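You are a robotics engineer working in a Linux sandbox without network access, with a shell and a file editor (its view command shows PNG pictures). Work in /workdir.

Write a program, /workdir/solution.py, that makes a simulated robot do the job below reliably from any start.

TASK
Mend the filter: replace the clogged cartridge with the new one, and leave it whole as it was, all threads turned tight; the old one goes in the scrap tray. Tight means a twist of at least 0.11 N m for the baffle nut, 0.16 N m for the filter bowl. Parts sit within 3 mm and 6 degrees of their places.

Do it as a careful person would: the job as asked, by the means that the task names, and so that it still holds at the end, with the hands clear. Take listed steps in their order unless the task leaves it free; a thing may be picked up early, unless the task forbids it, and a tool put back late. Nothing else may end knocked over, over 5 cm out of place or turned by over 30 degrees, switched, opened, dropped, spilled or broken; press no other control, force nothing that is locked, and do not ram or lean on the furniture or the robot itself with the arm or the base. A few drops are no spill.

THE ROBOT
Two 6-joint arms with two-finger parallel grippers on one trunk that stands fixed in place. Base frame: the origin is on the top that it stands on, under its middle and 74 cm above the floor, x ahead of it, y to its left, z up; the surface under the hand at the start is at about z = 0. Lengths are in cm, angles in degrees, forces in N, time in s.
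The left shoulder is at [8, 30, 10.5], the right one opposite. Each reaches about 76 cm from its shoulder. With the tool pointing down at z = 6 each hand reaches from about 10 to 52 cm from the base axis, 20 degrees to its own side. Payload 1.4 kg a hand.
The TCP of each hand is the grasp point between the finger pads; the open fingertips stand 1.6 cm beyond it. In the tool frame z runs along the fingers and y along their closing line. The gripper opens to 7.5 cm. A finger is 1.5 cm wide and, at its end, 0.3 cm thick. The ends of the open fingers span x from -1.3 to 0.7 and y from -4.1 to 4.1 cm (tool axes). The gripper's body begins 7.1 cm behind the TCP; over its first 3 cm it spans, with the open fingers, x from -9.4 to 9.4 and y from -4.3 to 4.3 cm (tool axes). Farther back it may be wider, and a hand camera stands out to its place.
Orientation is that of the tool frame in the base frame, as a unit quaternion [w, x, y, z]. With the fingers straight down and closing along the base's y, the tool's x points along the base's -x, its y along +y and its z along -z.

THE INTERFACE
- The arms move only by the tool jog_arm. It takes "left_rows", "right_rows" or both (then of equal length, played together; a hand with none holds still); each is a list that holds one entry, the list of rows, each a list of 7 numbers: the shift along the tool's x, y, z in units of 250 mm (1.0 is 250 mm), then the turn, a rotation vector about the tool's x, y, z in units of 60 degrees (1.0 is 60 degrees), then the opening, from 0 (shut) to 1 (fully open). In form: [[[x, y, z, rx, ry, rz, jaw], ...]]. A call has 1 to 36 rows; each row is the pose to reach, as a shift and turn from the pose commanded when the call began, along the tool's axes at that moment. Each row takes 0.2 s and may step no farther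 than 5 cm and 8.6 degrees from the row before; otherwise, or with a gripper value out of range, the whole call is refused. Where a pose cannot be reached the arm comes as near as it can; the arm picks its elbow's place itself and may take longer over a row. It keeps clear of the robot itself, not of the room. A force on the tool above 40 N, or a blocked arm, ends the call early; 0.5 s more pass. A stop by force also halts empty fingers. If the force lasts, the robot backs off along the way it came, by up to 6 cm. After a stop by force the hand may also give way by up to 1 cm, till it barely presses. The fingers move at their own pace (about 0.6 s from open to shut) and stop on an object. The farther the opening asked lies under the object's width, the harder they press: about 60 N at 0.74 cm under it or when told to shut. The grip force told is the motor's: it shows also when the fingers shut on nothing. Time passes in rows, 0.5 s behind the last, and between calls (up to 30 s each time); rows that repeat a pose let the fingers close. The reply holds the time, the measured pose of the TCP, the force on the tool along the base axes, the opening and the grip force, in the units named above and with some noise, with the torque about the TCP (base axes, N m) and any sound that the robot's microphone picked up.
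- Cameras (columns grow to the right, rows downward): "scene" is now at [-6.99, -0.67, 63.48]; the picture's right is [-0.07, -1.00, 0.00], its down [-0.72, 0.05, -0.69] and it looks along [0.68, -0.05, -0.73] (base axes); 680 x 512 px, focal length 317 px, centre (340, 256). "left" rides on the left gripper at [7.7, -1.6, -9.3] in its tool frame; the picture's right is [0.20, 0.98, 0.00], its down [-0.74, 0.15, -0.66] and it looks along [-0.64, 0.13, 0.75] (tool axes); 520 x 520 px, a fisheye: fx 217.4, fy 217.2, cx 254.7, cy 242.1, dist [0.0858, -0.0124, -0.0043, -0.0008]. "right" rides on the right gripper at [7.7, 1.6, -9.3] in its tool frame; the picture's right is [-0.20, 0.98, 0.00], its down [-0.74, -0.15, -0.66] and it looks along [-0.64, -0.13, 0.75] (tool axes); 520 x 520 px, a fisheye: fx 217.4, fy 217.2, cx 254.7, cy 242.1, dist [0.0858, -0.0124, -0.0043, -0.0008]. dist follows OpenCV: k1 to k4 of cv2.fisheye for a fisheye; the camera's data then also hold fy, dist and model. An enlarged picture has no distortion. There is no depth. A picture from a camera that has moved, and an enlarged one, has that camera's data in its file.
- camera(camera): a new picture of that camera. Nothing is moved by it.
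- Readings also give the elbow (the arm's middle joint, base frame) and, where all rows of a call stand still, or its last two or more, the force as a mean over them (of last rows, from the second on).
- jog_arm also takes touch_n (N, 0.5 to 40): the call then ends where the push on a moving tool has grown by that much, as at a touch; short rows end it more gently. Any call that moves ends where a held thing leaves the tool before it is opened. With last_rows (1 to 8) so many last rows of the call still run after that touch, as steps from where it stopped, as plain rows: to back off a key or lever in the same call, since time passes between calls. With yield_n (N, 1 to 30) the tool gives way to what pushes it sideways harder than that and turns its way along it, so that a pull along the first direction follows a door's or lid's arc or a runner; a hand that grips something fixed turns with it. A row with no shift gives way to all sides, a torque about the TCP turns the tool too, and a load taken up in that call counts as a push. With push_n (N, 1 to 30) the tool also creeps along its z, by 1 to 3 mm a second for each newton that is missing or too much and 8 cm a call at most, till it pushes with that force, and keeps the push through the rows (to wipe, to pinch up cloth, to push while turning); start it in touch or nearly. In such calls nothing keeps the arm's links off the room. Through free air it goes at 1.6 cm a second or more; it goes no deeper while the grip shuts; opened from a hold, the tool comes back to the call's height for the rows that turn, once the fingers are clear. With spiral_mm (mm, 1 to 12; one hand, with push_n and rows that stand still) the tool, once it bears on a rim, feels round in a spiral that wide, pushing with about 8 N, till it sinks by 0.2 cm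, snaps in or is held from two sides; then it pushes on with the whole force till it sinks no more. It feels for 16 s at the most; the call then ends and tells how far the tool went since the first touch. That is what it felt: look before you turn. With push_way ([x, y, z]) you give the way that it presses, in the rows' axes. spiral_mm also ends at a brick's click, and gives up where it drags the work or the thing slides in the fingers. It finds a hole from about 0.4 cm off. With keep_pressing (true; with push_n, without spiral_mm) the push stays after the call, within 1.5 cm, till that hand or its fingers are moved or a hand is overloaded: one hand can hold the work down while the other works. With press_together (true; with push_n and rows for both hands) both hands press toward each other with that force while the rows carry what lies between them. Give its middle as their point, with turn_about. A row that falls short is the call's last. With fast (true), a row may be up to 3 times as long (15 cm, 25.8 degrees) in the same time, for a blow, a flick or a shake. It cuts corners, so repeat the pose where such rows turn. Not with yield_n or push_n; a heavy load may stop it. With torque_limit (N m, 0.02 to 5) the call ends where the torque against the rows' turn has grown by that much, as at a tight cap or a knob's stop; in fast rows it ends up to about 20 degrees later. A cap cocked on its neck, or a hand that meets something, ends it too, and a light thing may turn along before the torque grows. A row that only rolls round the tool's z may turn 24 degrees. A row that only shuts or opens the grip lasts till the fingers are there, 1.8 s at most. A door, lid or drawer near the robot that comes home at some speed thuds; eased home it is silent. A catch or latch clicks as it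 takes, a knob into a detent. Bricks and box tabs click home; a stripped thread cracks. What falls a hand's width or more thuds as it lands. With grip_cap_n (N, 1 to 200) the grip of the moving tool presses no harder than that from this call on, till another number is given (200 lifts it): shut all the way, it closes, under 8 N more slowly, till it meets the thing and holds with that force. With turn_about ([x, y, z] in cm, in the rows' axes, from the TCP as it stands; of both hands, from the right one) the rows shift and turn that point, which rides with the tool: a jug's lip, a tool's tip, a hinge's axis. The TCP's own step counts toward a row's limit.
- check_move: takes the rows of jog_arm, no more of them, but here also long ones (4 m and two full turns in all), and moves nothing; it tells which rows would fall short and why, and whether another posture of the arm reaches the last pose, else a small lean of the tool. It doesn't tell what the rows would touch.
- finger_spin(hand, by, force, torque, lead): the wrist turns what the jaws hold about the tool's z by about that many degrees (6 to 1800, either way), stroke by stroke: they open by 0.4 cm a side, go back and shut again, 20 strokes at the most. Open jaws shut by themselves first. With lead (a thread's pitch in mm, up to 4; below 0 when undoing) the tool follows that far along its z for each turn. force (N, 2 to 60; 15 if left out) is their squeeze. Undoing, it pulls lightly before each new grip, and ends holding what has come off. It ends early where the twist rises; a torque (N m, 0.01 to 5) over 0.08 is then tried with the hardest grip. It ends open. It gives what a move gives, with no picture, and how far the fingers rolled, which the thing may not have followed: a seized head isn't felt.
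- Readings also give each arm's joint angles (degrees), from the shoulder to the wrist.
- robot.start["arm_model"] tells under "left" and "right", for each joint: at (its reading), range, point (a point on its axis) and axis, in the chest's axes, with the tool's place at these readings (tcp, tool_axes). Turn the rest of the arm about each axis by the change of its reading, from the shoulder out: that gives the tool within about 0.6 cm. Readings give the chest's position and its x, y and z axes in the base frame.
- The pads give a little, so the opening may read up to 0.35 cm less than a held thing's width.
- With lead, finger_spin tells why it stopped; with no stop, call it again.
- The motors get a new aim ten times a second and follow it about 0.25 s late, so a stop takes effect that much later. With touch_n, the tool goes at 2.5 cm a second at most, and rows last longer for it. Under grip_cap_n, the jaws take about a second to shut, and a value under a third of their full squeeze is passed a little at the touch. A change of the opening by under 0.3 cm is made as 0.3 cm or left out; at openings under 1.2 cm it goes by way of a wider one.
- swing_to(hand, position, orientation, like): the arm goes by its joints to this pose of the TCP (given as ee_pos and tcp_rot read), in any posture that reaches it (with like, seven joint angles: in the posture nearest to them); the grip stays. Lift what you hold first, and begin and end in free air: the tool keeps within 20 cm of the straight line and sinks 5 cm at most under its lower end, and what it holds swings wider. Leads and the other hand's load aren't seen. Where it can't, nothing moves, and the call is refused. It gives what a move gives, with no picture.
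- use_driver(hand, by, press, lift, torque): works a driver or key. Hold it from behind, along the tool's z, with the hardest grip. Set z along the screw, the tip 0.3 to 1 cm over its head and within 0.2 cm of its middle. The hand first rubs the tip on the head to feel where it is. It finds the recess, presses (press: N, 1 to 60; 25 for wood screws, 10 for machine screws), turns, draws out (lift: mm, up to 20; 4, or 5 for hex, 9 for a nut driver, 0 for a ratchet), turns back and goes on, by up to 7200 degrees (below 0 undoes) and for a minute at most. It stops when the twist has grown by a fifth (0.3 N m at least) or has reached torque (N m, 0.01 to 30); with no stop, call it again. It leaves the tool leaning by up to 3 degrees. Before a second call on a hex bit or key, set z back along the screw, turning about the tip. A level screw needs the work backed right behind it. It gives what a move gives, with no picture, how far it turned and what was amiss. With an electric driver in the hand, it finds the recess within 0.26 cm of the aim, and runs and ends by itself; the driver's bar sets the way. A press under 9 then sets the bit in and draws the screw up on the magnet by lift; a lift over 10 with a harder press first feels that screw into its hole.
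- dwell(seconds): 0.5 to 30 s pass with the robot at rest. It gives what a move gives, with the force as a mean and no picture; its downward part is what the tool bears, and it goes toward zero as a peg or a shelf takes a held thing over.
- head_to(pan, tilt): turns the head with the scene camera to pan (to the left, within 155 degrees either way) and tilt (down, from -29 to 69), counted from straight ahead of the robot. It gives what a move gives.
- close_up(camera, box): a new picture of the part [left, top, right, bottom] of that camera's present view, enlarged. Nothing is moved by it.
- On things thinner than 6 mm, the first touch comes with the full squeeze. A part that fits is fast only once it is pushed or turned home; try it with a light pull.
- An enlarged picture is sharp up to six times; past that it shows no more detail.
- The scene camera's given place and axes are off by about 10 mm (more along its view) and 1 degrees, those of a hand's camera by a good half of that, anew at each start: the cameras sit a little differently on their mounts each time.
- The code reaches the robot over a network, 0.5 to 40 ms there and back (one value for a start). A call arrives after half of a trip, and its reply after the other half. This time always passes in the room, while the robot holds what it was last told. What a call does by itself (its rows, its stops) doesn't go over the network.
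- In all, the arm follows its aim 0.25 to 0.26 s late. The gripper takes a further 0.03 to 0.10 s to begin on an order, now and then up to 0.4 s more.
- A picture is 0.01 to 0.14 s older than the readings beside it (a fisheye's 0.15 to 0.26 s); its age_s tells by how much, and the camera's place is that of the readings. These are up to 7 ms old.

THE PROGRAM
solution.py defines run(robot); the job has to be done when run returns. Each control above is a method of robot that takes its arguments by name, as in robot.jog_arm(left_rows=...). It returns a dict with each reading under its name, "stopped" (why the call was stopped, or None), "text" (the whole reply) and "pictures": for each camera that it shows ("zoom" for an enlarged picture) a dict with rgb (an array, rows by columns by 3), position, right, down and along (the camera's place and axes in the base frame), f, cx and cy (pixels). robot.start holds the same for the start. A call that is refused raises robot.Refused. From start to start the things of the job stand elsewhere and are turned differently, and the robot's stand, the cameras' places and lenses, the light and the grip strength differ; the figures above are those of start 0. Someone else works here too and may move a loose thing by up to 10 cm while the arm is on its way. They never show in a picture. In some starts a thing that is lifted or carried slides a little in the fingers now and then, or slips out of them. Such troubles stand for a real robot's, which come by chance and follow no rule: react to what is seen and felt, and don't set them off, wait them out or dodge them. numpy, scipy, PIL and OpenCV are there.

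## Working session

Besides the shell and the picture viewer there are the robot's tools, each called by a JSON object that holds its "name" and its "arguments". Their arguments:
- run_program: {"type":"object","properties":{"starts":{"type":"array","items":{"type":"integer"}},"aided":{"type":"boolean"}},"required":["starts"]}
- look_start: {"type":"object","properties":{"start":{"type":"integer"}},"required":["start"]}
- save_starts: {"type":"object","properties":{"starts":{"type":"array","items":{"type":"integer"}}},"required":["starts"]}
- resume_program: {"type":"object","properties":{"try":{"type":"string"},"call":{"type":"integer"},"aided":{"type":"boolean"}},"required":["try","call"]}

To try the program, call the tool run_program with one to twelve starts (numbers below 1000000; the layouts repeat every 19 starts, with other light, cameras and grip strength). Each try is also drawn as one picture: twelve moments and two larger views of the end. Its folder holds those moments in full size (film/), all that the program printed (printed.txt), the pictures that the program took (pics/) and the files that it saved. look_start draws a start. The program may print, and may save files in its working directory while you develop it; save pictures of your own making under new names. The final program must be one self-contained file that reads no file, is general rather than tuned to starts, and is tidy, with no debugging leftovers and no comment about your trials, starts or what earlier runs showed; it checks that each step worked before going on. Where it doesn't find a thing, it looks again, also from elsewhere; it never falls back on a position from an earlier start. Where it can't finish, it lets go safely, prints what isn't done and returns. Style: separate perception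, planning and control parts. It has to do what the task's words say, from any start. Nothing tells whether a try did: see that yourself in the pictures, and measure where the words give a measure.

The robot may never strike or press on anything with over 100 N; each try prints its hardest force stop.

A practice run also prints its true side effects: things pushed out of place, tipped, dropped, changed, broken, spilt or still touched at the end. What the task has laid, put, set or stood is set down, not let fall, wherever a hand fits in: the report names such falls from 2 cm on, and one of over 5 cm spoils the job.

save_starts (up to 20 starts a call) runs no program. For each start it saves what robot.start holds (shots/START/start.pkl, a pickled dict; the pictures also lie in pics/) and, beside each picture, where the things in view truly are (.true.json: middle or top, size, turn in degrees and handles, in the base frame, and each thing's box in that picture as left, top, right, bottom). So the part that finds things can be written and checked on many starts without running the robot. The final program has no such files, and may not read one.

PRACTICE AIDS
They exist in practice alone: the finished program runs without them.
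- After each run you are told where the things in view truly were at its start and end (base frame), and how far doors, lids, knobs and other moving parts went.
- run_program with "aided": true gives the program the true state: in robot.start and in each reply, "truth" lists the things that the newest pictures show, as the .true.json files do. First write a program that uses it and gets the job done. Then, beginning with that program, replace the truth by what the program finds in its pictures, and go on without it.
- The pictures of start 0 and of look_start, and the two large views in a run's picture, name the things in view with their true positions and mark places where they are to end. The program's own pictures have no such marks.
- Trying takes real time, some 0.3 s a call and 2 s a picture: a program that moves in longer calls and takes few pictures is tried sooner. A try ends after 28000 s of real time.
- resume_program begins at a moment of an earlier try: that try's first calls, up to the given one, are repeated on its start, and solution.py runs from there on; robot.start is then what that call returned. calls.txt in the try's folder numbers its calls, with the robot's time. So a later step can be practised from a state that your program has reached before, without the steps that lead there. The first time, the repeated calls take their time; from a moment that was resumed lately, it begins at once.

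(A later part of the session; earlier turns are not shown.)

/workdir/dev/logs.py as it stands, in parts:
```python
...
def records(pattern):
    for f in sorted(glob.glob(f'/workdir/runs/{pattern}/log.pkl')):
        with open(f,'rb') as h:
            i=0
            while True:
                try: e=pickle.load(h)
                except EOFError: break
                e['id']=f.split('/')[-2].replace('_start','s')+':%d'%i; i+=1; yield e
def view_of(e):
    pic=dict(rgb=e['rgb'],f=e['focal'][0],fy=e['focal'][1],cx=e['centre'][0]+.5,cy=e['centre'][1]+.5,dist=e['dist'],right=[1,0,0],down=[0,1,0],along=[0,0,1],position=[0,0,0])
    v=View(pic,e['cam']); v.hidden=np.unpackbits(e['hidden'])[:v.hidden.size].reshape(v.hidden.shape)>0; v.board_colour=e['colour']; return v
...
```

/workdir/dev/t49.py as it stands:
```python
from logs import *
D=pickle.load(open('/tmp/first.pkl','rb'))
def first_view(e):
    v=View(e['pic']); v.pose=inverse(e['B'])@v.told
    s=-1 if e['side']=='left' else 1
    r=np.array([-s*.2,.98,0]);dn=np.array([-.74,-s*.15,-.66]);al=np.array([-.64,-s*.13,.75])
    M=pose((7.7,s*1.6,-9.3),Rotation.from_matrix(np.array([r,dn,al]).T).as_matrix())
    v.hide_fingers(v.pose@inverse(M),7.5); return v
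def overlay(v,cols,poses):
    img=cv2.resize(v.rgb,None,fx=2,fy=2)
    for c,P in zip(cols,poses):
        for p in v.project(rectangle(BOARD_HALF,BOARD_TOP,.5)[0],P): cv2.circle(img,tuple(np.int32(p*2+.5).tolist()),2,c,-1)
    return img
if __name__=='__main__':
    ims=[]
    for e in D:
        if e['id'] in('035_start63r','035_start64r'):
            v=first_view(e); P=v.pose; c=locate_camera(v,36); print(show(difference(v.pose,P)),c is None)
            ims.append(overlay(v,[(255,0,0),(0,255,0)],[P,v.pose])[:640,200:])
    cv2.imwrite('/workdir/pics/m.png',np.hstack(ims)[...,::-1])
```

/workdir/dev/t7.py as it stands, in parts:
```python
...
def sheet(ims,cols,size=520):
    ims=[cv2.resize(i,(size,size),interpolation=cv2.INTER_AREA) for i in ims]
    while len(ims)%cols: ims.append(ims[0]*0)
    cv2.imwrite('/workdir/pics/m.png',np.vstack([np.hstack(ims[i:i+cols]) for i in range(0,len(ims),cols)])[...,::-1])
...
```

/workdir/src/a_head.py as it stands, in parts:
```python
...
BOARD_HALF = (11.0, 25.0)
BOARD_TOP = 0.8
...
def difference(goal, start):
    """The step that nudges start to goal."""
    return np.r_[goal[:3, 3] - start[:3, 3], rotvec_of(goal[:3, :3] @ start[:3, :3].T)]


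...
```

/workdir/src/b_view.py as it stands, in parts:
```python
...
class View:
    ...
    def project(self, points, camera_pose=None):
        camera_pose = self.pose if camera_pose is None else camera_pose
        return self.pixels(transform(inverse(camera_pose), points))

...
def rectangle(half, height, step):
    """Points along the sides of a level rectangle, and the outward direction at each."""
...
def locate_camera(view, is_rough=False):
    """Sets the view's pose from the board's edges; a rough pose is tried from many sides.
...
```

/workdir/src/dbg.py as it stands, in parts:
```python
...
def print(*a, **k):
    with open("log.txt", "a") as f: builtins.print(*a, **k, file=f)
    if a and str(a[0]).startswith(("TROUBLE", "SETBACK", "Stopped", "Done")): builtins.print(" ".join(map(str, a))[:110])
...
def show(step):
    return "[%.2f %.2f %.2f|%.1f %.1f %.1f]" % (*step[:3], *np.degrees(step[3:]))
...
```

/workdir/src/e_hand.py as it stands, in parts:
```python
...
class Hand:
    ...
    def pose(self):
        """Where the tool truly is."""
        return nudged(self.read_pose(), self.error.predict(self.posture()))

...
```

```bash
cd /workdir; grep -n "" runs/035_start67/log.txt | awk -F: '{print}' | sed -n '/STEP take_off filter bowl/,/STEP take_off baffle nut/p' | cut -c1-230 | head -120; cat runs/035_start67/printed.txt | tail -20
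```

```text
100:STEP take_off filter bowl t117 cpu 6 head (array([0. , 0. , 5.2]), -90.0, 0)
101:PLAN filter bowl left lean 28 yaw -47 merit 0.92
102:   l t121 13 [-0.08 0.24 16.41 y-47 l28 s-0] lag [0.12 0.04 0.01|-0.2 0.3 0.3] F -2 2 -0.8 Tz 0.04 w 6.47 0  
103:  fix l [0.07 0.15 0.07|0.0 0.1 0.1] sd 0.23
104:  CONFIRM filter bowl [0.07 0.03 4.3 ] score 0.46 ERR [0.07 0.03 0.  ] y-90.0 t0
105:   l t123 3 [-0.22 0.15 16.41 y-48 l28 s0] lag [-0.02 -0.05 0.01|0.1 0.0 -0.1] F 0 0 -0.0 Tz -0.01 w 6.47 0  
106:  fix l [0.12 0.11 -0.05|0.1 0.3 0.0] sd 0.23
107:  CONFIRM filter bowl [ 0.08 -0.02  4.3 ] score 0.46 ERR [ 0.08 -0.02  0.  ] y-90.0 t0
108:   l t127 16 [-0.31 0.32 8.64 y-48 l28 s0] lag [-0.11 0.12 0.10|0.2 -0.0 -0.0] F 1 -1 1.0 Tz 0.0 w 6.47 0  
109:  fix l [0.04 0.19 0.02|-0.1 0.1 -0.1] sd 0.24
110:  CONFIRM filter bowl [ 0.41 -0.26  4.3 ] score 0.46 ERR [ 0.41 -0.26  0.  ] y-90.0 t0
111:   l t128 1 [-0.22 0.24 8.48 y-48 l28 s0] lag [-0.02 0.03 -0.05|0.1 0.0 -0.1] F -1 1 0.1 Tz -0.01 w 6.47 0  
112:   l t129 1 [-0.18 0.20 8.50 y-48 l28 s0] lag [0.02 -0.01 -0.04|0.1 -0.1 -0.1] F -2 2 -0.8 Tz 0.03 w 5.58 0  
113:   l t132 9 [0.16 0.29 8.64 y-107 l28 s0] lag [0.07 0.02 0.11|-0.2 -0.1 0.3] F -3 2 -1.2 Tz 0.03 w 5.58 0  
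114:  fix l [0.96 0.83 -0.14|0.5 2.6 -0.1] sd 0.68
115:  CONFIRM filter bowl [-0.26 -0.5   4.3 ] score 0.44 ERR [-0.26 -0.5   0.  ] y-90.0 t0
116:   l t133 1 [0.13 0.32 8.53 y-108 l28 s-0] lag [0.05 0.05 -0.00|-0.2 0.1 -0.1] F -2 1 -0.1 Tz 0.02 w 5.58 0  
117:   l t135 1 [0.07 0.33 8.45 y-108 l28 s-0] lag [-0.01 0.06 -0.08|0.0 0.4 -0.2] F -2 1 -0.1 Tz 0.01 w 4.22 22  
118:   l t139 18 [-0.27 -0.06 8.53 y12 l28 s0] lag [0.01 -0.01 -0.07|0.3 -0.0 -0.2] F -1 4 0.0 Tz -0.02 w 4.21 21  IN ERR [ 0.06  0.1  -0.02] y28.0 t0
119:  fix l [0.10 -0.08 -0.16|-0.0 -0.1 0.0] sd 0.13
120:   l t140 1 [-0.13 -0.15 8.44 y12 l28 s-0] lag [0.05 -0.01 -0.00|-0.1 -0.3 -0.2] F 2 -2 -0.3 Tz 0.01 w 5.62 0  
121:   l t145 18 [0.06 0.18 8.56 y-107 l28 s-0] lag [-0.03 -0.09 -0.03|-0.3 0.3 0.4] F -3 2 -0.3 Tz 0.03 w 5.62 0  
122:  fix l [0.01 0.05 -0.01|0.5 -0.1 -0.1] sd 0.68
123:  CONFIRM filter bowl [-0.12 -0.29  4.37] score 0.43 ERR [-0.12 -0.29 -0.03] y28.0 t0
124:   l t147 1 [0.01 0.28 8.51 y-107 l28 s-0] lag [-0.08 -0.07 -0.07|-0.2 0.3 0.3] F -1 1 0.1 Tz 0.01 w 4.2 22  
125:   l t151 18 [-0.12 -0.09 8.64 y12 l29 s-0] lag [0.16 -0.03 -0.02|-0.0 -0.6 -0.4] F -0 3 -4.1 Tz -0.08 w 4.2 23  IN ERR [ 0.24 -0.04 -0.1 ] y147.0 t1
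126:   l t152 1 [-0.19 -0.07 8.72 y12 l28 s0] lag [0.09 -0.01 0.05|0.1 -0.3 -0.2] F -0 1 -1.4 Tz -0.03 w 5.6 0  
127:   l t157 18 [0.10 0.29 8.70 y-107 l28 s0] lag [0.01 0.02 0.03|0.2 -0.2 0.3] F -4 2 -1.4 Tz 0.03 w 5.6 0  
128:   l t158 1 [-0.00 0.31 8.60 y-107 l28 s-0] lag [-0.09 0.04 -0.07|0.4 0.1 0.2] F -1 1 -0.3 Tz 0.01 w 4.2 23  
129:   l t163 18 [-0.09 -0.10 8.71 y12 l28 s-0] lag [0.19 -0.04 -0.02|-0.1 -0.2 -0.1] F -1 4 -4.6 Tz -0.05 w 4.2 22  IN ERR [ 0.2  -0.04 -0.05] y-93.0 t0
130:   l t164 1 [-0.22 -0.17 8.72 y12 l28 s-0] lag [0.06 -0.11 -0.01|-0.0 -0.2 -0.2] F -0 2 -1.9 Tz -0.02 w 5.6 0  
131:   l t168 18 [0.00 0.41 8.82 y-107 l28 s-0] lag [-0.08 0.14 0.10|-0.2 0.1 0.1] F -3 2 -0.8 Tz -0.01 w 5.6 0  
132:   l t170 1 [-0.03 0.40 8.74 y-107 l28 s-0] lag [-0.11 0.13 0.02|-0.2 0.1 0.1] F -1 0 0.0 Tz 0.0 w 4.21 22  
133:   l t174 18 [-0.11 -0.13 8.74 y12 l28 s-0] lag [0.17 -0.08 -0.05|-0.0 -0.0 -0.2] F -1 3 -0.2 Tz -0.07 w 4.21 23  IN ERR [ 0.15 -0.05 -0.1 ] y26.0 t1
134:   l t175 1 [-0.14 -0.15 8.76 y12 l28 s-0] lag [0.14 -0.09 -0.03|-0.0 -0.0 -0.3] F 1 -0 -0.8 Tz 0.01 w 5.62 0  
135:   l t180 18 [0.10 0.31 8.95 y-107 l28 s0] lag [0.01 0.04 0.16|-0.2 -0.0 0.4] F -2 1 0.0 Tz 0.03 w 5.62 0  
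136:   l t182 1 [0.04 0.35 8.87 y-107 l28 s-0] lag [-0.04 0.08 0.08|-0.0 0.1 0.4] F 0 -1 0.5 Tz -0.02 w 4.21 21  
137:   l t186 18 [-0.13 -0.12 8.92 y12 l29 s0] lag [0.14 -0.05 0.06|0.2 -0.6 -0.4] F -0 4 -0.0 Tz -0.03 w 4.21 22  IN ERR [ 0.2  -0.05 -0.09] y146.0 t0
138:   l t187 1 [-0.25 -0.08 8.96 y13 l28 s0] lag [0.03 -0.02 0.10|0.3 -0.3 -0.0] F -1 4 -1.8 Tz 0.01 w 5.62 0  
139:   l t192 18 [0.11 0.21 8.79 y-107 l28 s-0] lag [0.03 -0.05 -0.07|-0.4 0.3 0.1] F -3 2 -1.0 Tz 0.01 w 5.62 0  
140:   l t193 1 [0.01 0.29 8.80 y-108 l28 s-0] lag [-0.07 0.03 -0.07|-0.2 0.5 -0.4] F -1 1 -0.1 Tz 0.0 w 4.2 22  
141:   l t198 18 [-0.12 -0.12 8.83 y13 l29 s0] lag [0.15 -0.06 -0.10|0.3 -0.5 0.1] F -1 4 -2.5 Tz -0.03 w 4.2 22  IN ERR [ 0.16  0.03 -0.04] y-93.0 t0
142:   l t199 1 [-0.17 -0.09 8.85 y13 l29 s-0] lag [0.10 -0.03 -0.08|0.0 -0.6 0.2] F 1 -1 -0.3 Tz -0.01 w 5.6 0  
143:   l t203 18 [0.00 0.37 9.03 y-107 l28 s-0] lag [-0.08 0.11 0.10|-0.2 0.3 0.2] F -2 1 -0.9 Tz 0.02 w 5.6 0  
144:  fix l [0.65 0.86 -0.11|0.1 2.1 -0.0] sd 0.52
145:  CONFIRM filter bowl [-0.03  0.04  4.7 ] score 0.43 ERR [-0.03  0.04 -0.  ] y-93.0 t0
146:   l t205 1 [0.21 0.31 8.94 y-108 l28 s-0] lag [0.13 0.04 0.01|0.1 0.0 -0.1] F -1 1 -0.2 Tz 0.02 w 5.6 0  
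147:   l t206 1 [0.08 0.19 8.94 y-108 l28 s-0] lag [-0.00 -0.07 0.01|0.1 0.2 -0.2] F -1 2 -0.3 Tz 0.01 w 5.6 0  
148:   l t207 1 [0.05 0.21 8.88 y-107 l28 s0] lag [-0.03 -0.05 -0.04|-0.0 -0.1 0.3] F 3 -2 0.4 Tz 0.0 w 5.6 0  
149:   l t208 1 [0.11 0.24 8.92 y-108 l28 s0] lag [0.03 -0.03 -0.01|0.1 -0.2 -0.1] F -3 2 -0.9 Tz -0.01 w 5.6 0  
150:   l t210 1 [-0.05 0.29 8.81 y-108 l28 s-0] lag [-0.13 0.02 -0.12|0.2 0.1 -0.0] F 0 0 0.6 Tz 0.04 w 4.2 23  
151:   l t214 18 [-0.04 -0.05 8.99 y13 l28 s-0] lag [0.24 0.01 -0.00|0.0 -0.4 0.0] F -1 4 -3.9 Tz -0.04 w 4.2 22  IN ERR [ 0.31  0.   -0.02] y27.0 t0
152:  fix l [-0.08 0.04 -0.06|-0.1 0.0 -0.1] sd 0.13
153:   l t215 1 [-0.17 -0.04 9.04 y12 l28 s-0] lag [0.18 0.02 0.10|-0.3 -0.3 -0.0] F 1 -1 -0.3 Tz -0.01 w 5.6 0  
154:   l t220 18 [-0.03 0.22 9.10 y-107 l28 s-0] lag [-0.11 -0.05 0.10|-0.1 0.4 0.1] F -4 2 -1.3 Tz 0.02 w 5.6 0  
155:  fix l [0.69 0.80 -0.11|0.0 2.2 -0.0] sd 0.26
156:  CONFIRM filter bowl [0.25 0.73 4.77] score 0.51 ERR [ 0.25  0.73 -0.03] y27.0 t0
157:   l t221 1 [0.04 0.30 9.00 y-108 l28 s-0] lag [-0.04 0.04 -0.00|0.4 0.1 -0.1] F -1 1 -0.9 Tz -0.02 w 5.6 0  
158:   l t223 1 [-0.01 0.28 9.03 y-108 l28 s-0] lag [-0.08 0.04 0.02|0.3 0.0 -0.1] F -1 1 0.0 Tz 0.03 w 4.19 21  
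159:   l t227 18 [0.24 0.05 9.08 y12 l30 s0] lag [0.52 0.12 0.02|0.3 -1.5 -0.5] F 2 -1 3.0 Tz -0.09 w 4.19 22  IN ERR [ 0.79  0.1  -0.07] y147.0 t1
160:   l t228 1 [-0.04 -0.04 8.91 y12 l29 s-0] lag [0.23 0.02 -0.16|0.0 -0.6 -0.2] F -1 2 -0.5 Tz 0.03 w 5.59 0  
161:   l t233 18 [-0.05 0.21 9.17 y-107 l28 s-0] lag [-0.14 -0.05 0.11|-0.3 0.2 0.5] F -3 2 -1.1 Tz -0.01 w 5.59 0  
162:   l t234 1 [-0.12 0.12 9.14 y-107 l28 s-0] lag [-0.21 -0.13 0.07|-0.3 0.4 0.0] F -0 0 0.2 Tz -0.01 w 4.19 22  
163:   l t239 18 [0.25 0.06 9.25 y13 l29 s-0] lag [0.53 0.13 0.13|0.2 -1.3 0.1] F 0 4 -0.6 Tz -0.06 w 4.19 22  IN ERR [ 0.72  0.17 -0.05] y-93.0 t3
164:   l t240 1 [-0.12 -0.07 9.18 y13 l28 s-0] lag [0.16 -0.01 0.05|-0.0 -0.5 0.0] F -1 3 -0.7 Tz -0.02 w 5.59 0  
165:   l t244 18 [-0.06 0.35 9.22 y-107 l28 s-0] lag [-0.14 0.09 0.09|-0.1 0.4 0.2] F -3 2 -1.3 Tz -0.01 w 5.59 0  
166:   l t246 1 [-0.03 0.21 9.24 y-107 l28 s-0] lag [-0.12 -0.05 0.11|-0.1 0.3 0.0] F -2 2 -0.2 Tz -0.01 w 4.19 22  
167:   l t250 18 [0.11 0.05 9.17 y12 l29 s-0] lag [0.39 0.12 0.04|0.1 -1.2 -0.0] F 1 1 1.4 Tz -0.02 w 4.19 22  IN ERR [ 0.49  0.09 -0.17] y27.0 t2
168:   l t251 1 [-0.06 0.08 9.07 y13 l28 s0] lag [0.22 0.14 -0.07|0.5 -0.2 0.1] F -1 3 -0.6 Tz -0.03 w 5.59 0  
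169:   l t256 18 [-0.19 0.20 8.97 y-107 l28 s-0] lag [-0.28 -0.06 -0.16|-0.3 0.3 0.1] F -1 1 -0.5 Tz -0.02 w 5.59 0  
170:   l t257 1 [-0.06 0.14 9.00 y-108 l29 s0] lag [-0.15 -0.12 -0.13|-0.5 0.1 -0.2] F -0 0 -0.0 Tz 0.03 w 4.19 22  
171:   l t260 9 [0.48 -0.46 9.71 y-49 l30 s0] lag [0.66 -0.67 0.62|-1.6 -2.0 -1.4] F 2 -0 0.5 Tz -0.34 w 3.63 20  IN ERR [ 1.64 -1.63  0.22] y5.0 t11
172:SETBACK the filter bowl slipped out of the fingers t260
173:  TRUE bowl guard [ 6.5 12.3  3.7] -70.0 0
174:  TRUE filter bowl [-1.1  1.1 10.1] 5.0 11
175:  TRUE baffle nut [-1.   1.   9.6] -90.0 11
176:  TRUE cartridge [-2.9 17.1  2.5] 132.0 0
177:  TRUE clogged cartridge [-0.7  0.7  7.2] -90.0 11
178:  TRUE filter head [-0.5  0.5  5.8] -90.0 11
179:  TRUE scrap tray [  4.5 -17.5   2.2] -90.0 0
180:   l t261 1 [-0.11 0.11 9.36 y-47 l28 s0] lag [0.08 -0.10 0.23|-0.1 -0.2 -0.0] F -1 2 -0.7 Tz -0.08 w 6.53 0  
181:   l t264 7 [-0.19 0.45 16.80 y-47 l28 s-0] lag [-0.07 0.34 -0.20|0.2 0.3 0.2] F -2 2 -2.2 Tz 0.01 w 6.53 0  
182:STEP take_off filter bowl t264 cpu 9 head (array([0. , 0. , 5.2]), -90.0, 0)
183:PLAN filter bowl left lean 28 yaw -47 merit 0.92
184:   l t265 3 [-0.12 0.18 17.05 y-47 l28 s-0] lag [0.07 -0.03 0.05|0.0 0.1 0.1] F -0 0 -0.3 Tz -0.03 w 6.53 0  
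185:  fix l [-0.15 -0.04 0.04|0.1 0.0 0.2] sd 0.23
186:  CONFIRM filter bowl [0.16 0.01 4.9 ] score 0.47 ERR [0.16 0.01 0.  ] y4.0 t0
187:   l t267 3 [-0.29 0.10 17.07 y-47 l28 s-0] lag [-0.11 -0.11 0.07|0.0 0.1 0.2] F 1 -1 0.6 Tz 0.02 w 6.53 0  
188:  fix l [0.02 0.05 0.02|0.0 0.1 0.0] sd 0.24
189:  CONFIRM filter bowl [ 0.11 -0.02  4.9 ] score 0.47 ERR [ 0.11 -0.02  0.  ] y4.0 t0
190:   l t268 1 [-0.17 0.18 17.02 y-48 l28 s0] lag [0.02 -0.03 0.01|0.2 0.0 -0.0] F -1 1 -0.2 Tz 0.02 w 6.53 0  
191:   l t272 16 [-0.26 0.25 9.06 y-48 l28 s0] lag [-0.07 0.03 -0.08|0.2 0.0 -0.4] F -1 0 -0.1 Tz 0.0 w 6.53 0  
192:  fix l [-0.04 0.04 -0.00|-0.1 0.1 0.1] sd 0.23
193:  CONFIRM filter bowl [-0.1   0.22  4.9 ] score 0.42 ERR [-0.1   0.22  0.  ] y4.0 t0
194:   l t274 1 [-0.25 0.22 8.96 y-47 l28 s-0] lag [-0.06 0.01 -0.17|-0.3 -0.2 0.1] F 2 -2 0.6 Tz 0.01 w 6.53 0  
195:   l t275 1 [-0.05 0.17 9.30 y-47 l28 s-0] lag [0.14 -0.04 0.17|-0.4 -0.3 0.2] F -2 1 -0.3 Tz -0.02 w 6.53 0  
196:   l t276 1 [-0.20 0.18 9.08 y-47 l28 s-0] lag [-0.01 -0.03 -0.06|0.1 0.2 0.0] F 0 -0 0.1 Tz -0.02 w 6.53 0  
197:   l t277 1 [-0.20 0.18 9.08 y-47 l28 s-0] lag [-0.01 -0.03 -0.06|0.1 0.2 0.0] F -1 0 -0.2 Tz -0.01 w 5.63 0  
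198:   l t280 9 [0.07 0.33 9.07 y-107 l28 s-0] lag [-0.02 0.06 -0.07|0.2 0.1 0.2] F 0 -1 0.1 Tz 0.02 w 5.63 0  
199:  fix l [0.97 0.82 -0.18|0.1 3.0 -0.1] sd 0.52
200:  CONFIRM filter bowl [0.12 0.51 4.9 ] score 0.46 ERR [0.12 0.51 0.  ] y4.0 t0
201:   l t281 1 [-0.01 0.30 9.11 y-108 l28 s-0] lag [-0.09 0.04 -0.03|0.0 0.1 -0.2] F 2 -2 0.3 Tz 0.0 w 5.63 0  
202:   l t282 1 [0.05 0.22 9.13 y-108 l28 s0] lag [-0.04 -0.05 0.00|0.0 -0.2 -0.1] F 0 -0 0.1 Tz 0.0 w 5.63 0  
203:   l t284 1 [0.06 0.23 9.20 y-108 l28 s0] lag [-0.03 -0.04 0.07|-0.0 -0.0 -0.1] F -1 0 0.1 Tz 0.02 w 4.22 22  
204:   l t288 18 [-1.44 -0.19 9.10 y10 l25 s0] lag [-1.16 -0.14 -0.04|-0.2 3.4 -2.4] F -6 3 2.6 Tz -0.22 w 4.26 23  IN ERR [-1.28 -0.15 -0.11] y5.0 t1
205:  fix l [-0.19 -0.15 0.02|-0.0 0.1 -0.5] sd 0.13
206:   l t289 1 [-0.47 -0.43 9.29 y12 l27 s-0] lag [-0.01 -0.22 0.16|-0.5 0.3 -0.4] F -2 1 1.5 Tz -0.01 w 5.56 0  
207:   l t294 18 [0.14 0.42 8.97 y-107 l27 s1] lag [0.05 0.14 -0.15|0.3 -0.8 0.5] F -4 2 -1.1 Tz 0.02 w 5.56 0  
208:  fix l [1.05 1.05 -0.18|-0.1 3.3 -0.0] sd 0.26
209:  CONFIRM filter bowl [0.16 0.81 4.9 ] score 0.47 ERR [0.16 0.81 0.  ] y5.0 t0
210:   l t295 1 [0.13 0.26 9.00 y-108 l28 s-0] lag [0.06 -0.01 -0.13|-0.0 0.2 -0.2] F 0 -1 -0.4 Tz 0.0 w 5.56 0  
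211:   l t296 1 [0.09 0.22 9.14 y-108 l28 s-0] lag [0.01 -0.05 0.01|0.1 0.3 -0.4] F -0 1 -1.2 Tz -0.01 w 5.56 0  
212:   l t298 1 [0.03 0.28 9.20 y-108 l28 s-0] lag [-0.04 0.01 0.07|0.3 0.3 -0.1] F -1 1 -0.2 Tz -0.01 w 4.22 22  
213:   l t301 9 [-0.49 0.60 9.13 y-50 l27 s0] lag [-0.31 0.36 -0.01|1.1 0.2 -2.9] F -1 3 -0.2 Tz -0.59 w 4.32 25  IN ERR [-0.21  0.37 -0.07] y5.0 t1
214:  fix l [-0.01 0.09 -0.00|-0.2 0.0 -0.2] sd 0.24
215:   l t303 5 [-0.38 0.39 9.90 y-48 l28 s-0] lag [0.13 -0.17 -0.21|-0.7 0.0 2.9] F 0 -0 -1.9 Tz -0.04 w 4.32 25  IN ERR [-0.3   0.28 -0.09] y8.0 t1
216:   l t304 2 [-0.29 0.52 10.27 y-50 l28 s0] lag [0.21 -0.06 0.15|-0.4 -0.4 0.4] F 1 -2 -0.6 Tz 0.01 w 4.32 25  IN ERR [-0.22  0.4  -0.13] y5.0 t1
217:  fix l [-0.05 0.06 0.01|0.1 0.1 0.1] sd 0.23
218:  RISE -0.05 [0.  0.  5.2]
219:   l t306 7 [-0.43 0.51 15.26 y-50 l28 s0] lag [-0.11 -0.05 0.16|-0.1 -0.1 -0.1] F -1 2 -2.1 Tz 0.0 w 4.32 25  IN ERR [-0.27  0.39 -0.04] y5.0 t1
SETBACK the filter bowl slipped out of the fingers t260
Done: the filter is mended.
```

```bash
cd /workdir; for d in runs/035*; do echo "== $d"; sed -n '/STEP take_off filter bowl/,/STEP take_off baffle nut/p' $d/log.txt | grep -E "^   [lr] t[0-9]+ (18|9|17|19|10) .*IN ERR" | tail -4 | sed -E 's/^ +//; s/lag/ lag/' | cut -c1-200; done
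```

```text
== runs/035_start23
l t243 18 [-0.16 -0.12 9.14 y14 l37 s-0]  lag [0.18 -0.02 0.06|0.1 -0.8 -0.3] F 1 2 0.1 Tz -0.03 w 4.2 26  IN ERR [ 0.27 -0.13 -0.1 ] y-92.0 t1
l t255 18 [-0.09 -0.16 9.09 y14 l37 s0]  lag [0.26 -0.06 0.01|0.3 -0.5 -0.0] F -0 3 -1.4 Tz -0.02 w 4.2 26  IN ERR [ 0.26 -0.1  -0.09] y29.0 t2
l t265 9 [-0.02 0.05 9.17 y-46 l37 s-0]  lag [0.23 -0.18 0.11|-0.7 -0.4 -0.3] F 1 -1 -0.6 Tz 0.01 w 4.2 21  IN ERR [ 0.27 -0.25 -0.09] y88.0 t1
l t279 10 [-7.63 -10.28 5.48 y-61 l36 s-1]  lag [0.02 -0.03 0.10|0.3 0.4 -0.2] F 0 -0 0.8 Tz 0.01 w 4.2 21  IN ERR [ 0.2  -0.03  0.02] y73.0 t0
== runs/035_start39
l t244 18 [-0.06 -0.04 9.11 y13 l29 s0]  lag [0.21 0.03 -0.03|0.1 -0.6 -0.2] F 1 1 0.1 Tz -0.03 w 4.21 21  IN ERR [ 0.24  0.   -0.08] y-93.0 t1
l t255 18 [-0.11 0.02 9.17 y13 l28 s-0]  lag [0.17 0.09 0.04|-0.2 -0.2 -0.2] F -1 3 -1.4 Tz -0.01 w 4.21 22  IN ERR [0.11 0.07 0.14] y29.0 t0
l t265 9 [-0.12 0.06 9.23 y-47 l28 s0]  lag [0.08 -0.14 0.10|-0.2 -0.5 -0.1] F 2 -2 0.3 Tz -0.05 w 4.17 22  IN ERR [ 0.15 -0.24  0.02] y89.0 t1
l t279 10 [-7.59 -10.33 5.41 y-66 l28 s-0]  lag [0.02 -0.06 0.09|-0.1 -0.0 0.0] F 0 0 0.9 Tz 0.0 w 4.17 22  IN ERR [ 0.11 -0.17  0.  ] y70.0 t0
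== runs/035_start54
l t256 18 [-0.36 -0.02 9.13 y8 l28 s-0]  lag [-0.09 0.03 0.00|-0.3 0.2 -0.8] F -2 3 1.2 Tz -0.02 w 4.23 22  IN ERR [-0.01  0.04 -0.16] y22.0 t0
l t266 9 [-0.14 0.29 9.09 y-51 l28 s-0]  lag [0.03 0.08 -0.04|-0.1 0.2 -0.3] F -1 1 1.4 Tz -0.05 w 4.23 22  IN ERR [-0.09  0.1  -0.06] y82.0 t1
l t277 18 [4.45 21.16 10.04 y-12 l27 s0]  lag [-0.06 0.11 0.09|0.2 0.1 0.1] F -0 -0 -0.4 Tz 0.03 w 4.23 22  IN ERR [ 0.09  0.31 -0.21] y122.0 t0
l t280 10 [4.45 20.98 5.36 y-12 l27 s-0]  lag [-0.06 -0.07 0.01|0.0 0.1 -0.0] F -0 -0 0.7 Tz 0.01 w 4.23 21  IN ERR [ 0.09  0.03 -0.29] y122.0 t0
== runs/035_start59
l t252 18 [-0.16 -0.08 9.12 y30 l28 s0]  lag [0.08 0.06 -0.01|0.0 -0.1 -0.1] F -1 2 -1.1 Tz 0.01 w 4.32 21  IN ERR [ 0.03  0.03 -0.04] y26.0 t1
l t261 9 [-0.20 0.02 9.16 y-30 l28 s-0]  lag [0.05 -0.12 0.03|-0.2 -0.1 -0.3] F 0 1 -0.4 Tz -0.03 w 4.32 22  IN ERR [ 0.02 -0.11 -0.05] y85.0 t0
l t271 18 [6.12 21.07 9.91 y9 l28 s-0]  lag [-0.13 0.11 0.01|-0.1 -0.0 0.2] F -1 -0 -0.5 Tz 0.01 w 4.32 21  IN ERR [-0.03  0.21 -0.09] y124.0 t0
l t274 10 [6.22 20.90 5.43 y8 l28 s-0]  lag [-0.02 -0.07 0.12|-0.3 -0.0 -0.0] F -0 -0 0.9 Tz 0.0 w 4.32 20  IN ERR [ 0.08  0.04 -0.08] y124.0 t0
== runs/035_start60
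l t256 18 [-0.31 -0.07 9.29 y18 l28 s-0]  lag [-0.04 0.01 0.17|-0.3 -0.1 -0.1] F -1 3 -1.4 Tz -0.05 w 4.19 23  IN ERR [ 0.25  0.01 -0.1 ] y31.0 t2
l t266 9 [-0.11 0.04 9.18 y-42 l28 s-0]  lag [0.11 -0.14 0.06|-0.2 -0.2 -0.5] F 0 0 0.1 Tz -0.02 w 4.27 22  IN ERR [ 0.14 -0.28 -0.07] y87.0 t0
l t277 17 [0.88 19.27 9.93 y-11 l28 s-0]  lag [-0.04 -0.05 -0.02|-0.0 -0.0 0.1] F 2 -1 -0.2 Tz 0.0 w 4.27 22  IN ERR [ 0.61  0.1  -0.13] y118.0 t0
l t280 10 [0.98 19.40 5.37 y-12 l28 s0]  lag [0.05 0.09 0.02|0.1 -0.1 -0.2] F -0 0 0.5 Tz 0.0 w 4.27 22  IN ERR [ 0.6   0.14 -0.08] y118.0 t1
== runs/035_start61
l t236 18 [-0.25 -0.07 9.12 y14 l28 s0]  lag [0.02 -0.00 -0.00|0.0 -0.0 -0.2] F -1 3 0.1 Tz -0.04 w 4.21 22  IN ERR [ 0.04 -0.01 -0.1 ] y-91.0 t0
l t247 18 [-0.27 0.00 9.11 y14 l28 s-0]  lag [0.02 0.07 -0.02|-0.1 0.2 -0.3] F -1 3 -1.6 Tz -0.03 w 4.21 20  IN ERR [ 0.03 -0.02 -0.12] y28.0 t0
l t257 9 [-0.20 0.06 9.05 y-46 l28 s-0]  lag [-0.00 -0.13 -0.06|-0.4 0.0 -0.4] F -0 1 -1.4 Tz -0.03 w 4.2 21  IN ERR [-0.07 -0.17 -0.16] y89.0 t0
l t271 10 [-7.45 -10.20 5.42 y-62 l28 s-0]  lag [0.15 0.13 -0.01|0.2 0.1 0.0] F 0 -2 0.4 Tz 0.02 w 4.2 21  IN ERR [ 0.14  0.13 -0.2 ] y73.0 t0
== runs/035_start62
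l t257 18 [-0.16 -0.07 9.20 y32 l28 s-0]  lag [0.08 0.08 0.06|0.1 -0.4 -0.4] F -1 3 -0.1 Tz -0.01 w 4.26 23  IN ERR [0.1  0.03 0.03] y23.0 t1
l t267 9 [-0.17 -0.00 9.19 y-28 l28 s-0]  lag [0.08 -0.14 0.06|-0.2 0.3 -0.5] F 2 -1 -0.8 Tz -0.01 w 4.24 21  IN ERR [ 0.13 -0.21  0.  ] y80.0 t2
l t277 18 [-0.69 21.09 9.77 y12 l28 s0]  lag [0.03 0.13 -0.02|0.1 0.2 0.5] F -0 -0 0.8 Tz 0.01 w 4.23 20  IN ERR [ 0.13  0.13 -0.02] y120.0 t2
l t280 10 [-0.88 20.84 5.27 y11 l29 s-0]  lag [-0.16 -0.12 0.08|0.0 -0.2 -0.1] F -0 0 0.5 Tz 0.03 w 4.23 21  IN ERR [ 0.13 -0.02 -0.01] y119.0 t2
== runs/035_start63
== runs/035_start64
== runs/035_start65
l t236 18 [-0.22 -0.15 9.09 y17 l28 s0]  lag [0.05 -0.07 -0.04|0.1 -0.2 -0.2] F -1 3 -2.3 Tz -0.05 w 4.26 22  IN ERR [ 0.08  0.01 -0.03] y-91.0 t0
l t248 18 [-0.19 -0.09 9.14 y17 l28 s-0]  lag [0.07 -0.01 0.00|-0.2 0.2 -0.3] F -1 3 0.1 Tz -0.01 w 4.26 22  IN ERR [ 0.11 -0.   -0.09] y29.0 t0
l t258 9 [-0.21 0.12 9.17 y-43 l29 s0]  lag [-0.00 -0.08 0.03|-0.4 -0.5 -0.7] F -1 -0 4.8 Tz -0.02 w 4.26 22  IN ERR [-0.03 -0.16 -0.09] y89.0 t1
l t270 10 [-7.77 8.86 5.62 y-40 l28 s-0]  lag [-0.07 -0.06 0.15|-0.0 0.2 0.0] F 0 -0 0.9 Tz 0.02 w 4.26 22  IN ERR [-0.07 -0.11 -0.25] y93.0 t1
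== runs/035_start66
l t248 18 [-0.14 -0.02 9.13 y11 l28 s0]  lag [0.13 0.03 0.01|0.1 -0.5 -0.0] F 0 1 -1.0 Tz 0.01 w 4.21 26  IN ERR [ 0.11  0.   -0.09] y25.0 t1
l t259 9 [-0.09 0.15 9.16 y-49 l28 s-0]  lag [0.09 -0.06 0.03|0.0 0.2 -0.1] F -0 0 -0.8 Tz 0.03 w 4.21 26  IN ERR [ 0.07 -0.04 -0.05] y85.0 t1
l t270 18 [6.21 20.98 9.88 y-11 l28 s-0]  lag [-0.05 -0.07 0.06|-0.0 -0.1 -0.0] F 0 -0 0.9 Tz 0.0 w 4.21 26  IN ERR [ 0.24  0.23 -0.14] y122.0 t0
l t274 10 [6.30 21.06 5.20 y-11 l28 s0]  lag [0.04 0.01 -0.01|0.1 0.0 -0.1] F 0 0 1.0 Tz -0.03 w 4.21 26  IN ERR [ 0.14  0.01 -0.11] y123.0 t0
== runs/035_start67
l t260 9 [0.48 -0.46 9.71 y-49 l30 s0]  lag [0.66 -0.67 0.62|-1.6 -2.0 -1.4] F 2 -0 0.5 Tz -0.34 w 3.63 20  IN ERR [ 1.64 -1.63  0.22] y5.0 t11
l t288 18 [-1.44 -0.19 9.10 y10 l25 s0]  lag [-1.16 -0.14 -0.04|-0.2 3.4 -2.4] F -6 3 2.6 Tz -0.22 w 4.26 23  IN ERR [-1.28 -0.15 -0.11] y5.0 t1
l t301 9 [-0.49 0.60 9.13 y-50 l27 s0]  lag [-0.31 0.36 -0.01|1.1 0.2 -2.9] F -1 3 -0.2 Tz -0.59 w 4.32 25  IN ERR [-0.21  0.37 -0.07] y5.0 t1
l t316 9 [-7.77 9.03 5.55 y-46 l28 s-0]  lag [-0.09 0.08 0.15|-0.2 -0.1 0.4] F -0 1 0.5 Tz -0.01 w 4.32 25  IN ERR [-0.29  0.23 -0.25] y9.0 t1
```

```bash
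cd /workdir/dev; cat logs.py; cat t7.py | head -60; cat t51.py | head -50
```

```text
import sys;sys.path.insert(0,'/workdir');sys.path.insert(0,'/workdir/dev')
from t7 import *
import glob
np.set_printoptions(precision=2,suppress=True,linewidth=200)
PARTS={p.name:p for p in(GUARD,BOWL,NUT,OLD,NEW,TRAY)}
def records(pattern):
    for f in sorted(glob.glob(f'/workdir/runs/{pattern}/log.pkl')):
        with open(f,'rb') as h:
            i=0
            while True:
                try: e=pickle.load(h)
                except EOFError: break
                e['id']=f.split('/')[-2].replace('_start','s')+':%d'%i; i+=1; yield e
def view_of(e):
    pic=dict(rgb=e['rgb'],f=e['focal'][0],fy=e['focal'][1],cx=e['centre'][0]+.5,cy=e['centre'][1]+.5,dist=e['dist'],right=[1,0,0],down=[0,1,0],along=[0,0,1],position=[0,0,0])
    v=View(pic,e['cam']); v.hidden=np.unpackbits(e['hidden'])[:v.hidden.size].reshape(v.hidden.shape)>0; v.board_colour=e['colour']; return v
def true_of(e,name=None):
    name=name or e['part']; name=NAMES.get(name,name)
    for t in e['truth'] or []:
        if t['name']==name and 'centre' in t:
            o=next((u['centre'] for u in e['truth'] if u['name']=='filter service board'),e['origin'])
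            return np.array(t['centre'])-[o[0],o[1],0],t['tilt'],t
def true_pose(e):
    t=true_of(e)
    return None if t is None else pose(t[0]-UP*PARTS[e['part']].height/2)
def crop(img,v,P,part,S,half=None):
    px=v.project(transform(P,part.rims()))*S; c=(px.max(0)+px.min(0))/2; h=half or int((px.max(0)-px.min(0)).max()*.7)
    return cv2.getRectSubPix(img,(2*h,2*h),tuple(map(float,c)))
from builtins import print
import sys;sys.path.insert(0,'/workdir')
from solution import *
import json,time
def load(path):
    d=json.load(open(path+'.json')); d['rgb']=cv2.imread(path+'.png')[...,::-1]; return d
def draw(view,part,P,col,img=None,S=2):
    if img is None:
        img=cv2.resize(np.clip(view.rgb*1.3,0,255).astype(np.uint8),None,fx=S,fy=S,interpolation=cv2.INTER_CUBIC)
        m=cv2.resize(np.uint8(view.hidden),None,fx=S,fy=S,interpolation=0)>0; img[m,0]=np.minimum(img[m,0].astype(int)+40,255)
    pts,_,_=part.outline(transform(inverse(P),view.pose[:3,3])[None])
    for p in view.project(transform(P,pts[0])):
        cv2.circle(img,tuple(np.int32(np.round(((p+.5)*S-.5)*16)).tolist()),20,col,-1,cv2.LINE_AA,4)
    return img
def sheet(ims,cols,size=520):
    ims=[cv2.resize(i,(size,size),interpolation=cv2.INTER_AREA) for i in ims]
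    while len(ims)%cols: ims.append(ims[0]*0)
    cv2.imwrite('/workdir/pics/m.png',np.vstack([np.hstack(ims[i:i+cols]) for i in range(0,len(ims),cols)])[...,::-1])
if __name__=='__main__':
    L=pickle.load(open('/workdir/runs/008_start5/log.pkl','rb'))
    ims=[]
    fm={s:load(f'/workdir/runs/008_start5/pics/000_{s}') for s in('left','right')}
    for e in L:
        if e['name'] not in('nipple pre','guard pre','above'): continue
        for pic in (dict(fm[e['side']],rgb=e['view']),e['zoom']):
            v=View(pic,e['tool']@e['mount']); v.hide_fingers(e['tool'],e['width'])
            t=time.time();P,s=fit_part(v,GUARD,pose([0,0,5]),[2.5,2.5,1.5,0,0])
            print(e['name'],P[:3,3].round(2),round(s,2),round(time.time()-t,2))
            ims.append(draw(v,GUARD,P,(0,255,0),draw(v,GUARD,pose([0,0,5]),(255,0,0))))
    sheet(ims,3)
from t49 import *
ref=pickle.load(open('/tmp/ref.pkl','rb'))
rng=np.random.default_rng(1); t0=time.time(); E=[]
for e in D[int(sys.argv[1])::2]:
    v=first_view(e); 
    for k in range(8 if '035_start6' in e['id'] else 2):
        v.pose=P=nudged(ref[e['id']],rng.normal(size=6)*[1.6,1.3,.6,.045,.045,.045]); c=locate_camera(v,True)
        d=difference(v.pose,ref[e['id']]); E.append(np.linalg.norm(d[:3]))
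        if c is None or E[-1]>.3: print(e['id'],show(difference(P,ref[e['id']])),show(d),c is None)
print(len(E),np.percentile(E,[50,90,99]),(time.time()-t0)/len(E))
```

```bash
cd /workdir; for d in runs/03[2-5]*; do echo "$(basename $d) $(grep '  fix' $d/log.txt | grep -v FAILED | tr -d '[]' | tr '|' ' ' | awk 'NR>4{n=sqrt($3*$3+$4*$4+$5*$5); t++; if(n>0.6){c++; s=s sprintf(" %.1f/%.2f",n,$10)}} END{print t, c, s}')"; done | cut -c1-220
```

```text
032_start19 71 4  3.1/0.52 0.6/0.26 2.6/0.38 0.8/0.19
032_start20 70 4  1.2/0.28 1.8/0.68 1.3/0.68 1.8/0.42
032_start21 72 1  0.8/0.29
032_start22 70 2  1.3/0.28 2.4/0.45
032_start23 13 1  0.7/0.30
032_start24 70 1  0.7/0.37
032_start25 75 1  1.0/0.42
032_start26 70 2  0.7/0.23 0.8/0.68
032_start31 71 1  0.7/0.70
032_start32 67 1  0.7/0.28
032_start33 71 1  0.6/0.29
032_start36 69 5  1.0/0.30 0.6/0.15 0.6/0.24 1.8/0.47 0.8/0.48
033_start38 50 2  0.7/0.28 1.0/0.36
033_start39 56 3  0.6/0.11 2.3/0.51 1.0/0.21
033_start40 51 3  0.7/0.11 0.8/0.24 2.3/0.49
033_start41 51  
033_start42 51 8  0.9/0.52 1.7/0.49 2.3/0.31 1.8/0.49 1.1/0.48 1.7/0.49 1.2/0.49 2.3/0.33
033_start43 51  
033_start44 51 2  0.8/0.23 1.2/0.24
033_start45 51 2  0.6/0.10 0.7/0.26
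033_start46 51 3  2.5/0.51 0.9/0.26 0.9/0.25
033_start47 51 4  1.9/0.52 2.2/0.50 1.2/0.54 1.2/0.51
033_start48 51  
033_start49 51 1  3.5/0.37
034_start23 71 4  0.6/0.30 0.7/0.49 0.9/0.49 0.9/0.25
034_start39 71 6  0.9/0.30 0.8/0.51 1.4/0.50 1.1/0.23 1.6/0.37 0.7/0.28
034_start50 70  
034_start51 67 6  0.7/0.29 0.6/0.29 1.4/0.49 1.2/0.67 1.3/0.67 2.4/0.63
034_start52 70  
034_start53 70 1  0.7/0.29
034_start54 59 4  1.3/0.29 0.7/0.30 1.2/0.68 1.9/0.68
034_start55 69 3  3.6/0.47 0.7/0.29 0.8/0.13
034_start56 70 2  0.9/0.29 3.1/0.23
034_start57 70 2  1.0/0.43 0.6/0.45
034_start58 70 1  1.2/0.27
034_start59 49 1  0.8/0.27
035_start23 82 4  0.7/0.30 2.4/0.24 1.6/0.24 0.8/0.49
035_start39 89 7  0.8/0.29 1.1/0.52 1.1/0.51 1.3/0.51 1.2/0.50 1.1/0.28 0.8/0.68
035_start54 82 4  1.2/0.29 0.7/0.30 1.9/0.68 1.2/0.52
035_start59 85 3  0.9/0.27 1.1/0.29 2.8/0.39
035_start60 83 4  0.6/0.18 0.7/0.49 1.7/0.52 1.9/0.30
035_start61 82 5  1.9/0.68 1.8/0.68 1.3/0.31 0.8/0.30 1.5/0.51
035_start62 85 2  0.6/0.28 0.7/0.37
035_start63 7 7  5.6/0.17 5.7/0.47 5.5/0.17 6.0/0.45 6.5/0.22 5.5/0.17 5.6/0.22
035_start64 9 9  5.3/0.18 5.4/0.46 2.9/0.68 5.3/0.17 5.3/0.43 1.6/0.68 5.4/0.17 5.4/0.44 1.6/0.68
035_start65 82 1  0.8/0.29
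035_start66 82 2  0.7/0.30 1.6/0.68
035_start67 87 9  1.3/0.68 1.1/0.52 1.1/0.26 1.3/0.52 1.5/0.26 0.6/0.13 2.5/0.43 0.6/0.19 1.4/0.68
```

```bash
cd /workdir/dev; cat > t52.py <<'E'
from logs import *
ims=[]
for e in records('035_start67'):
    if e['name']=='confirm' and e['part']=='filter bowl' and int(e['t']) in range(130,225) :
        v=view_of(e); P0=v.pose.copy(); c=locate_camera(v)
        print(e['id'],e['t'],show(difference(v.pose,P0)),None if c is None else np.sqrt(np.diag(c))[:3])
        S=2; img=cv2.resize(np.clip(v.rgb*1.3,0,255).astype(np.uint8),None,fx=S,fy=S,interpolation=cv2.INTER_CUBIC)
        pts,_=rectangle(BOARD_HALF,BOARD_TOP,0.5)
        for P,col in ((P0,(255,0,0)),(v.pose,(0,255,0))):
            for p in v.project(pts,P): cv2.circle(img,tuple(np.int32(np.round(((p+.5)*S-.5)*16)).tolist()),20,col,-1,cv2.LINE_AA,4)
        ims.append(img)
sheet([ims[0],ims[-1]],2,1000)
E
python3 t52.py
```

```text
035s67:19 131.8 [1.17 0.80 -0.12|0.5 2.6 -0.1] [0.44 0.5  0.11]
035s67:20 144.9 [0.00 0.00 0.01|0.0 0.0 0.0] [0.45 0.5  0.06]
035s67:21 203.2 [0.75 0.74 -0.15|0.0 2.0 0.0] [0.34 0.39 0.07]
035s67:22 219.7 [0.89 0.54 -0.19|-0.0 2.4 -0.0] [0.17 0.24 0.04]
```

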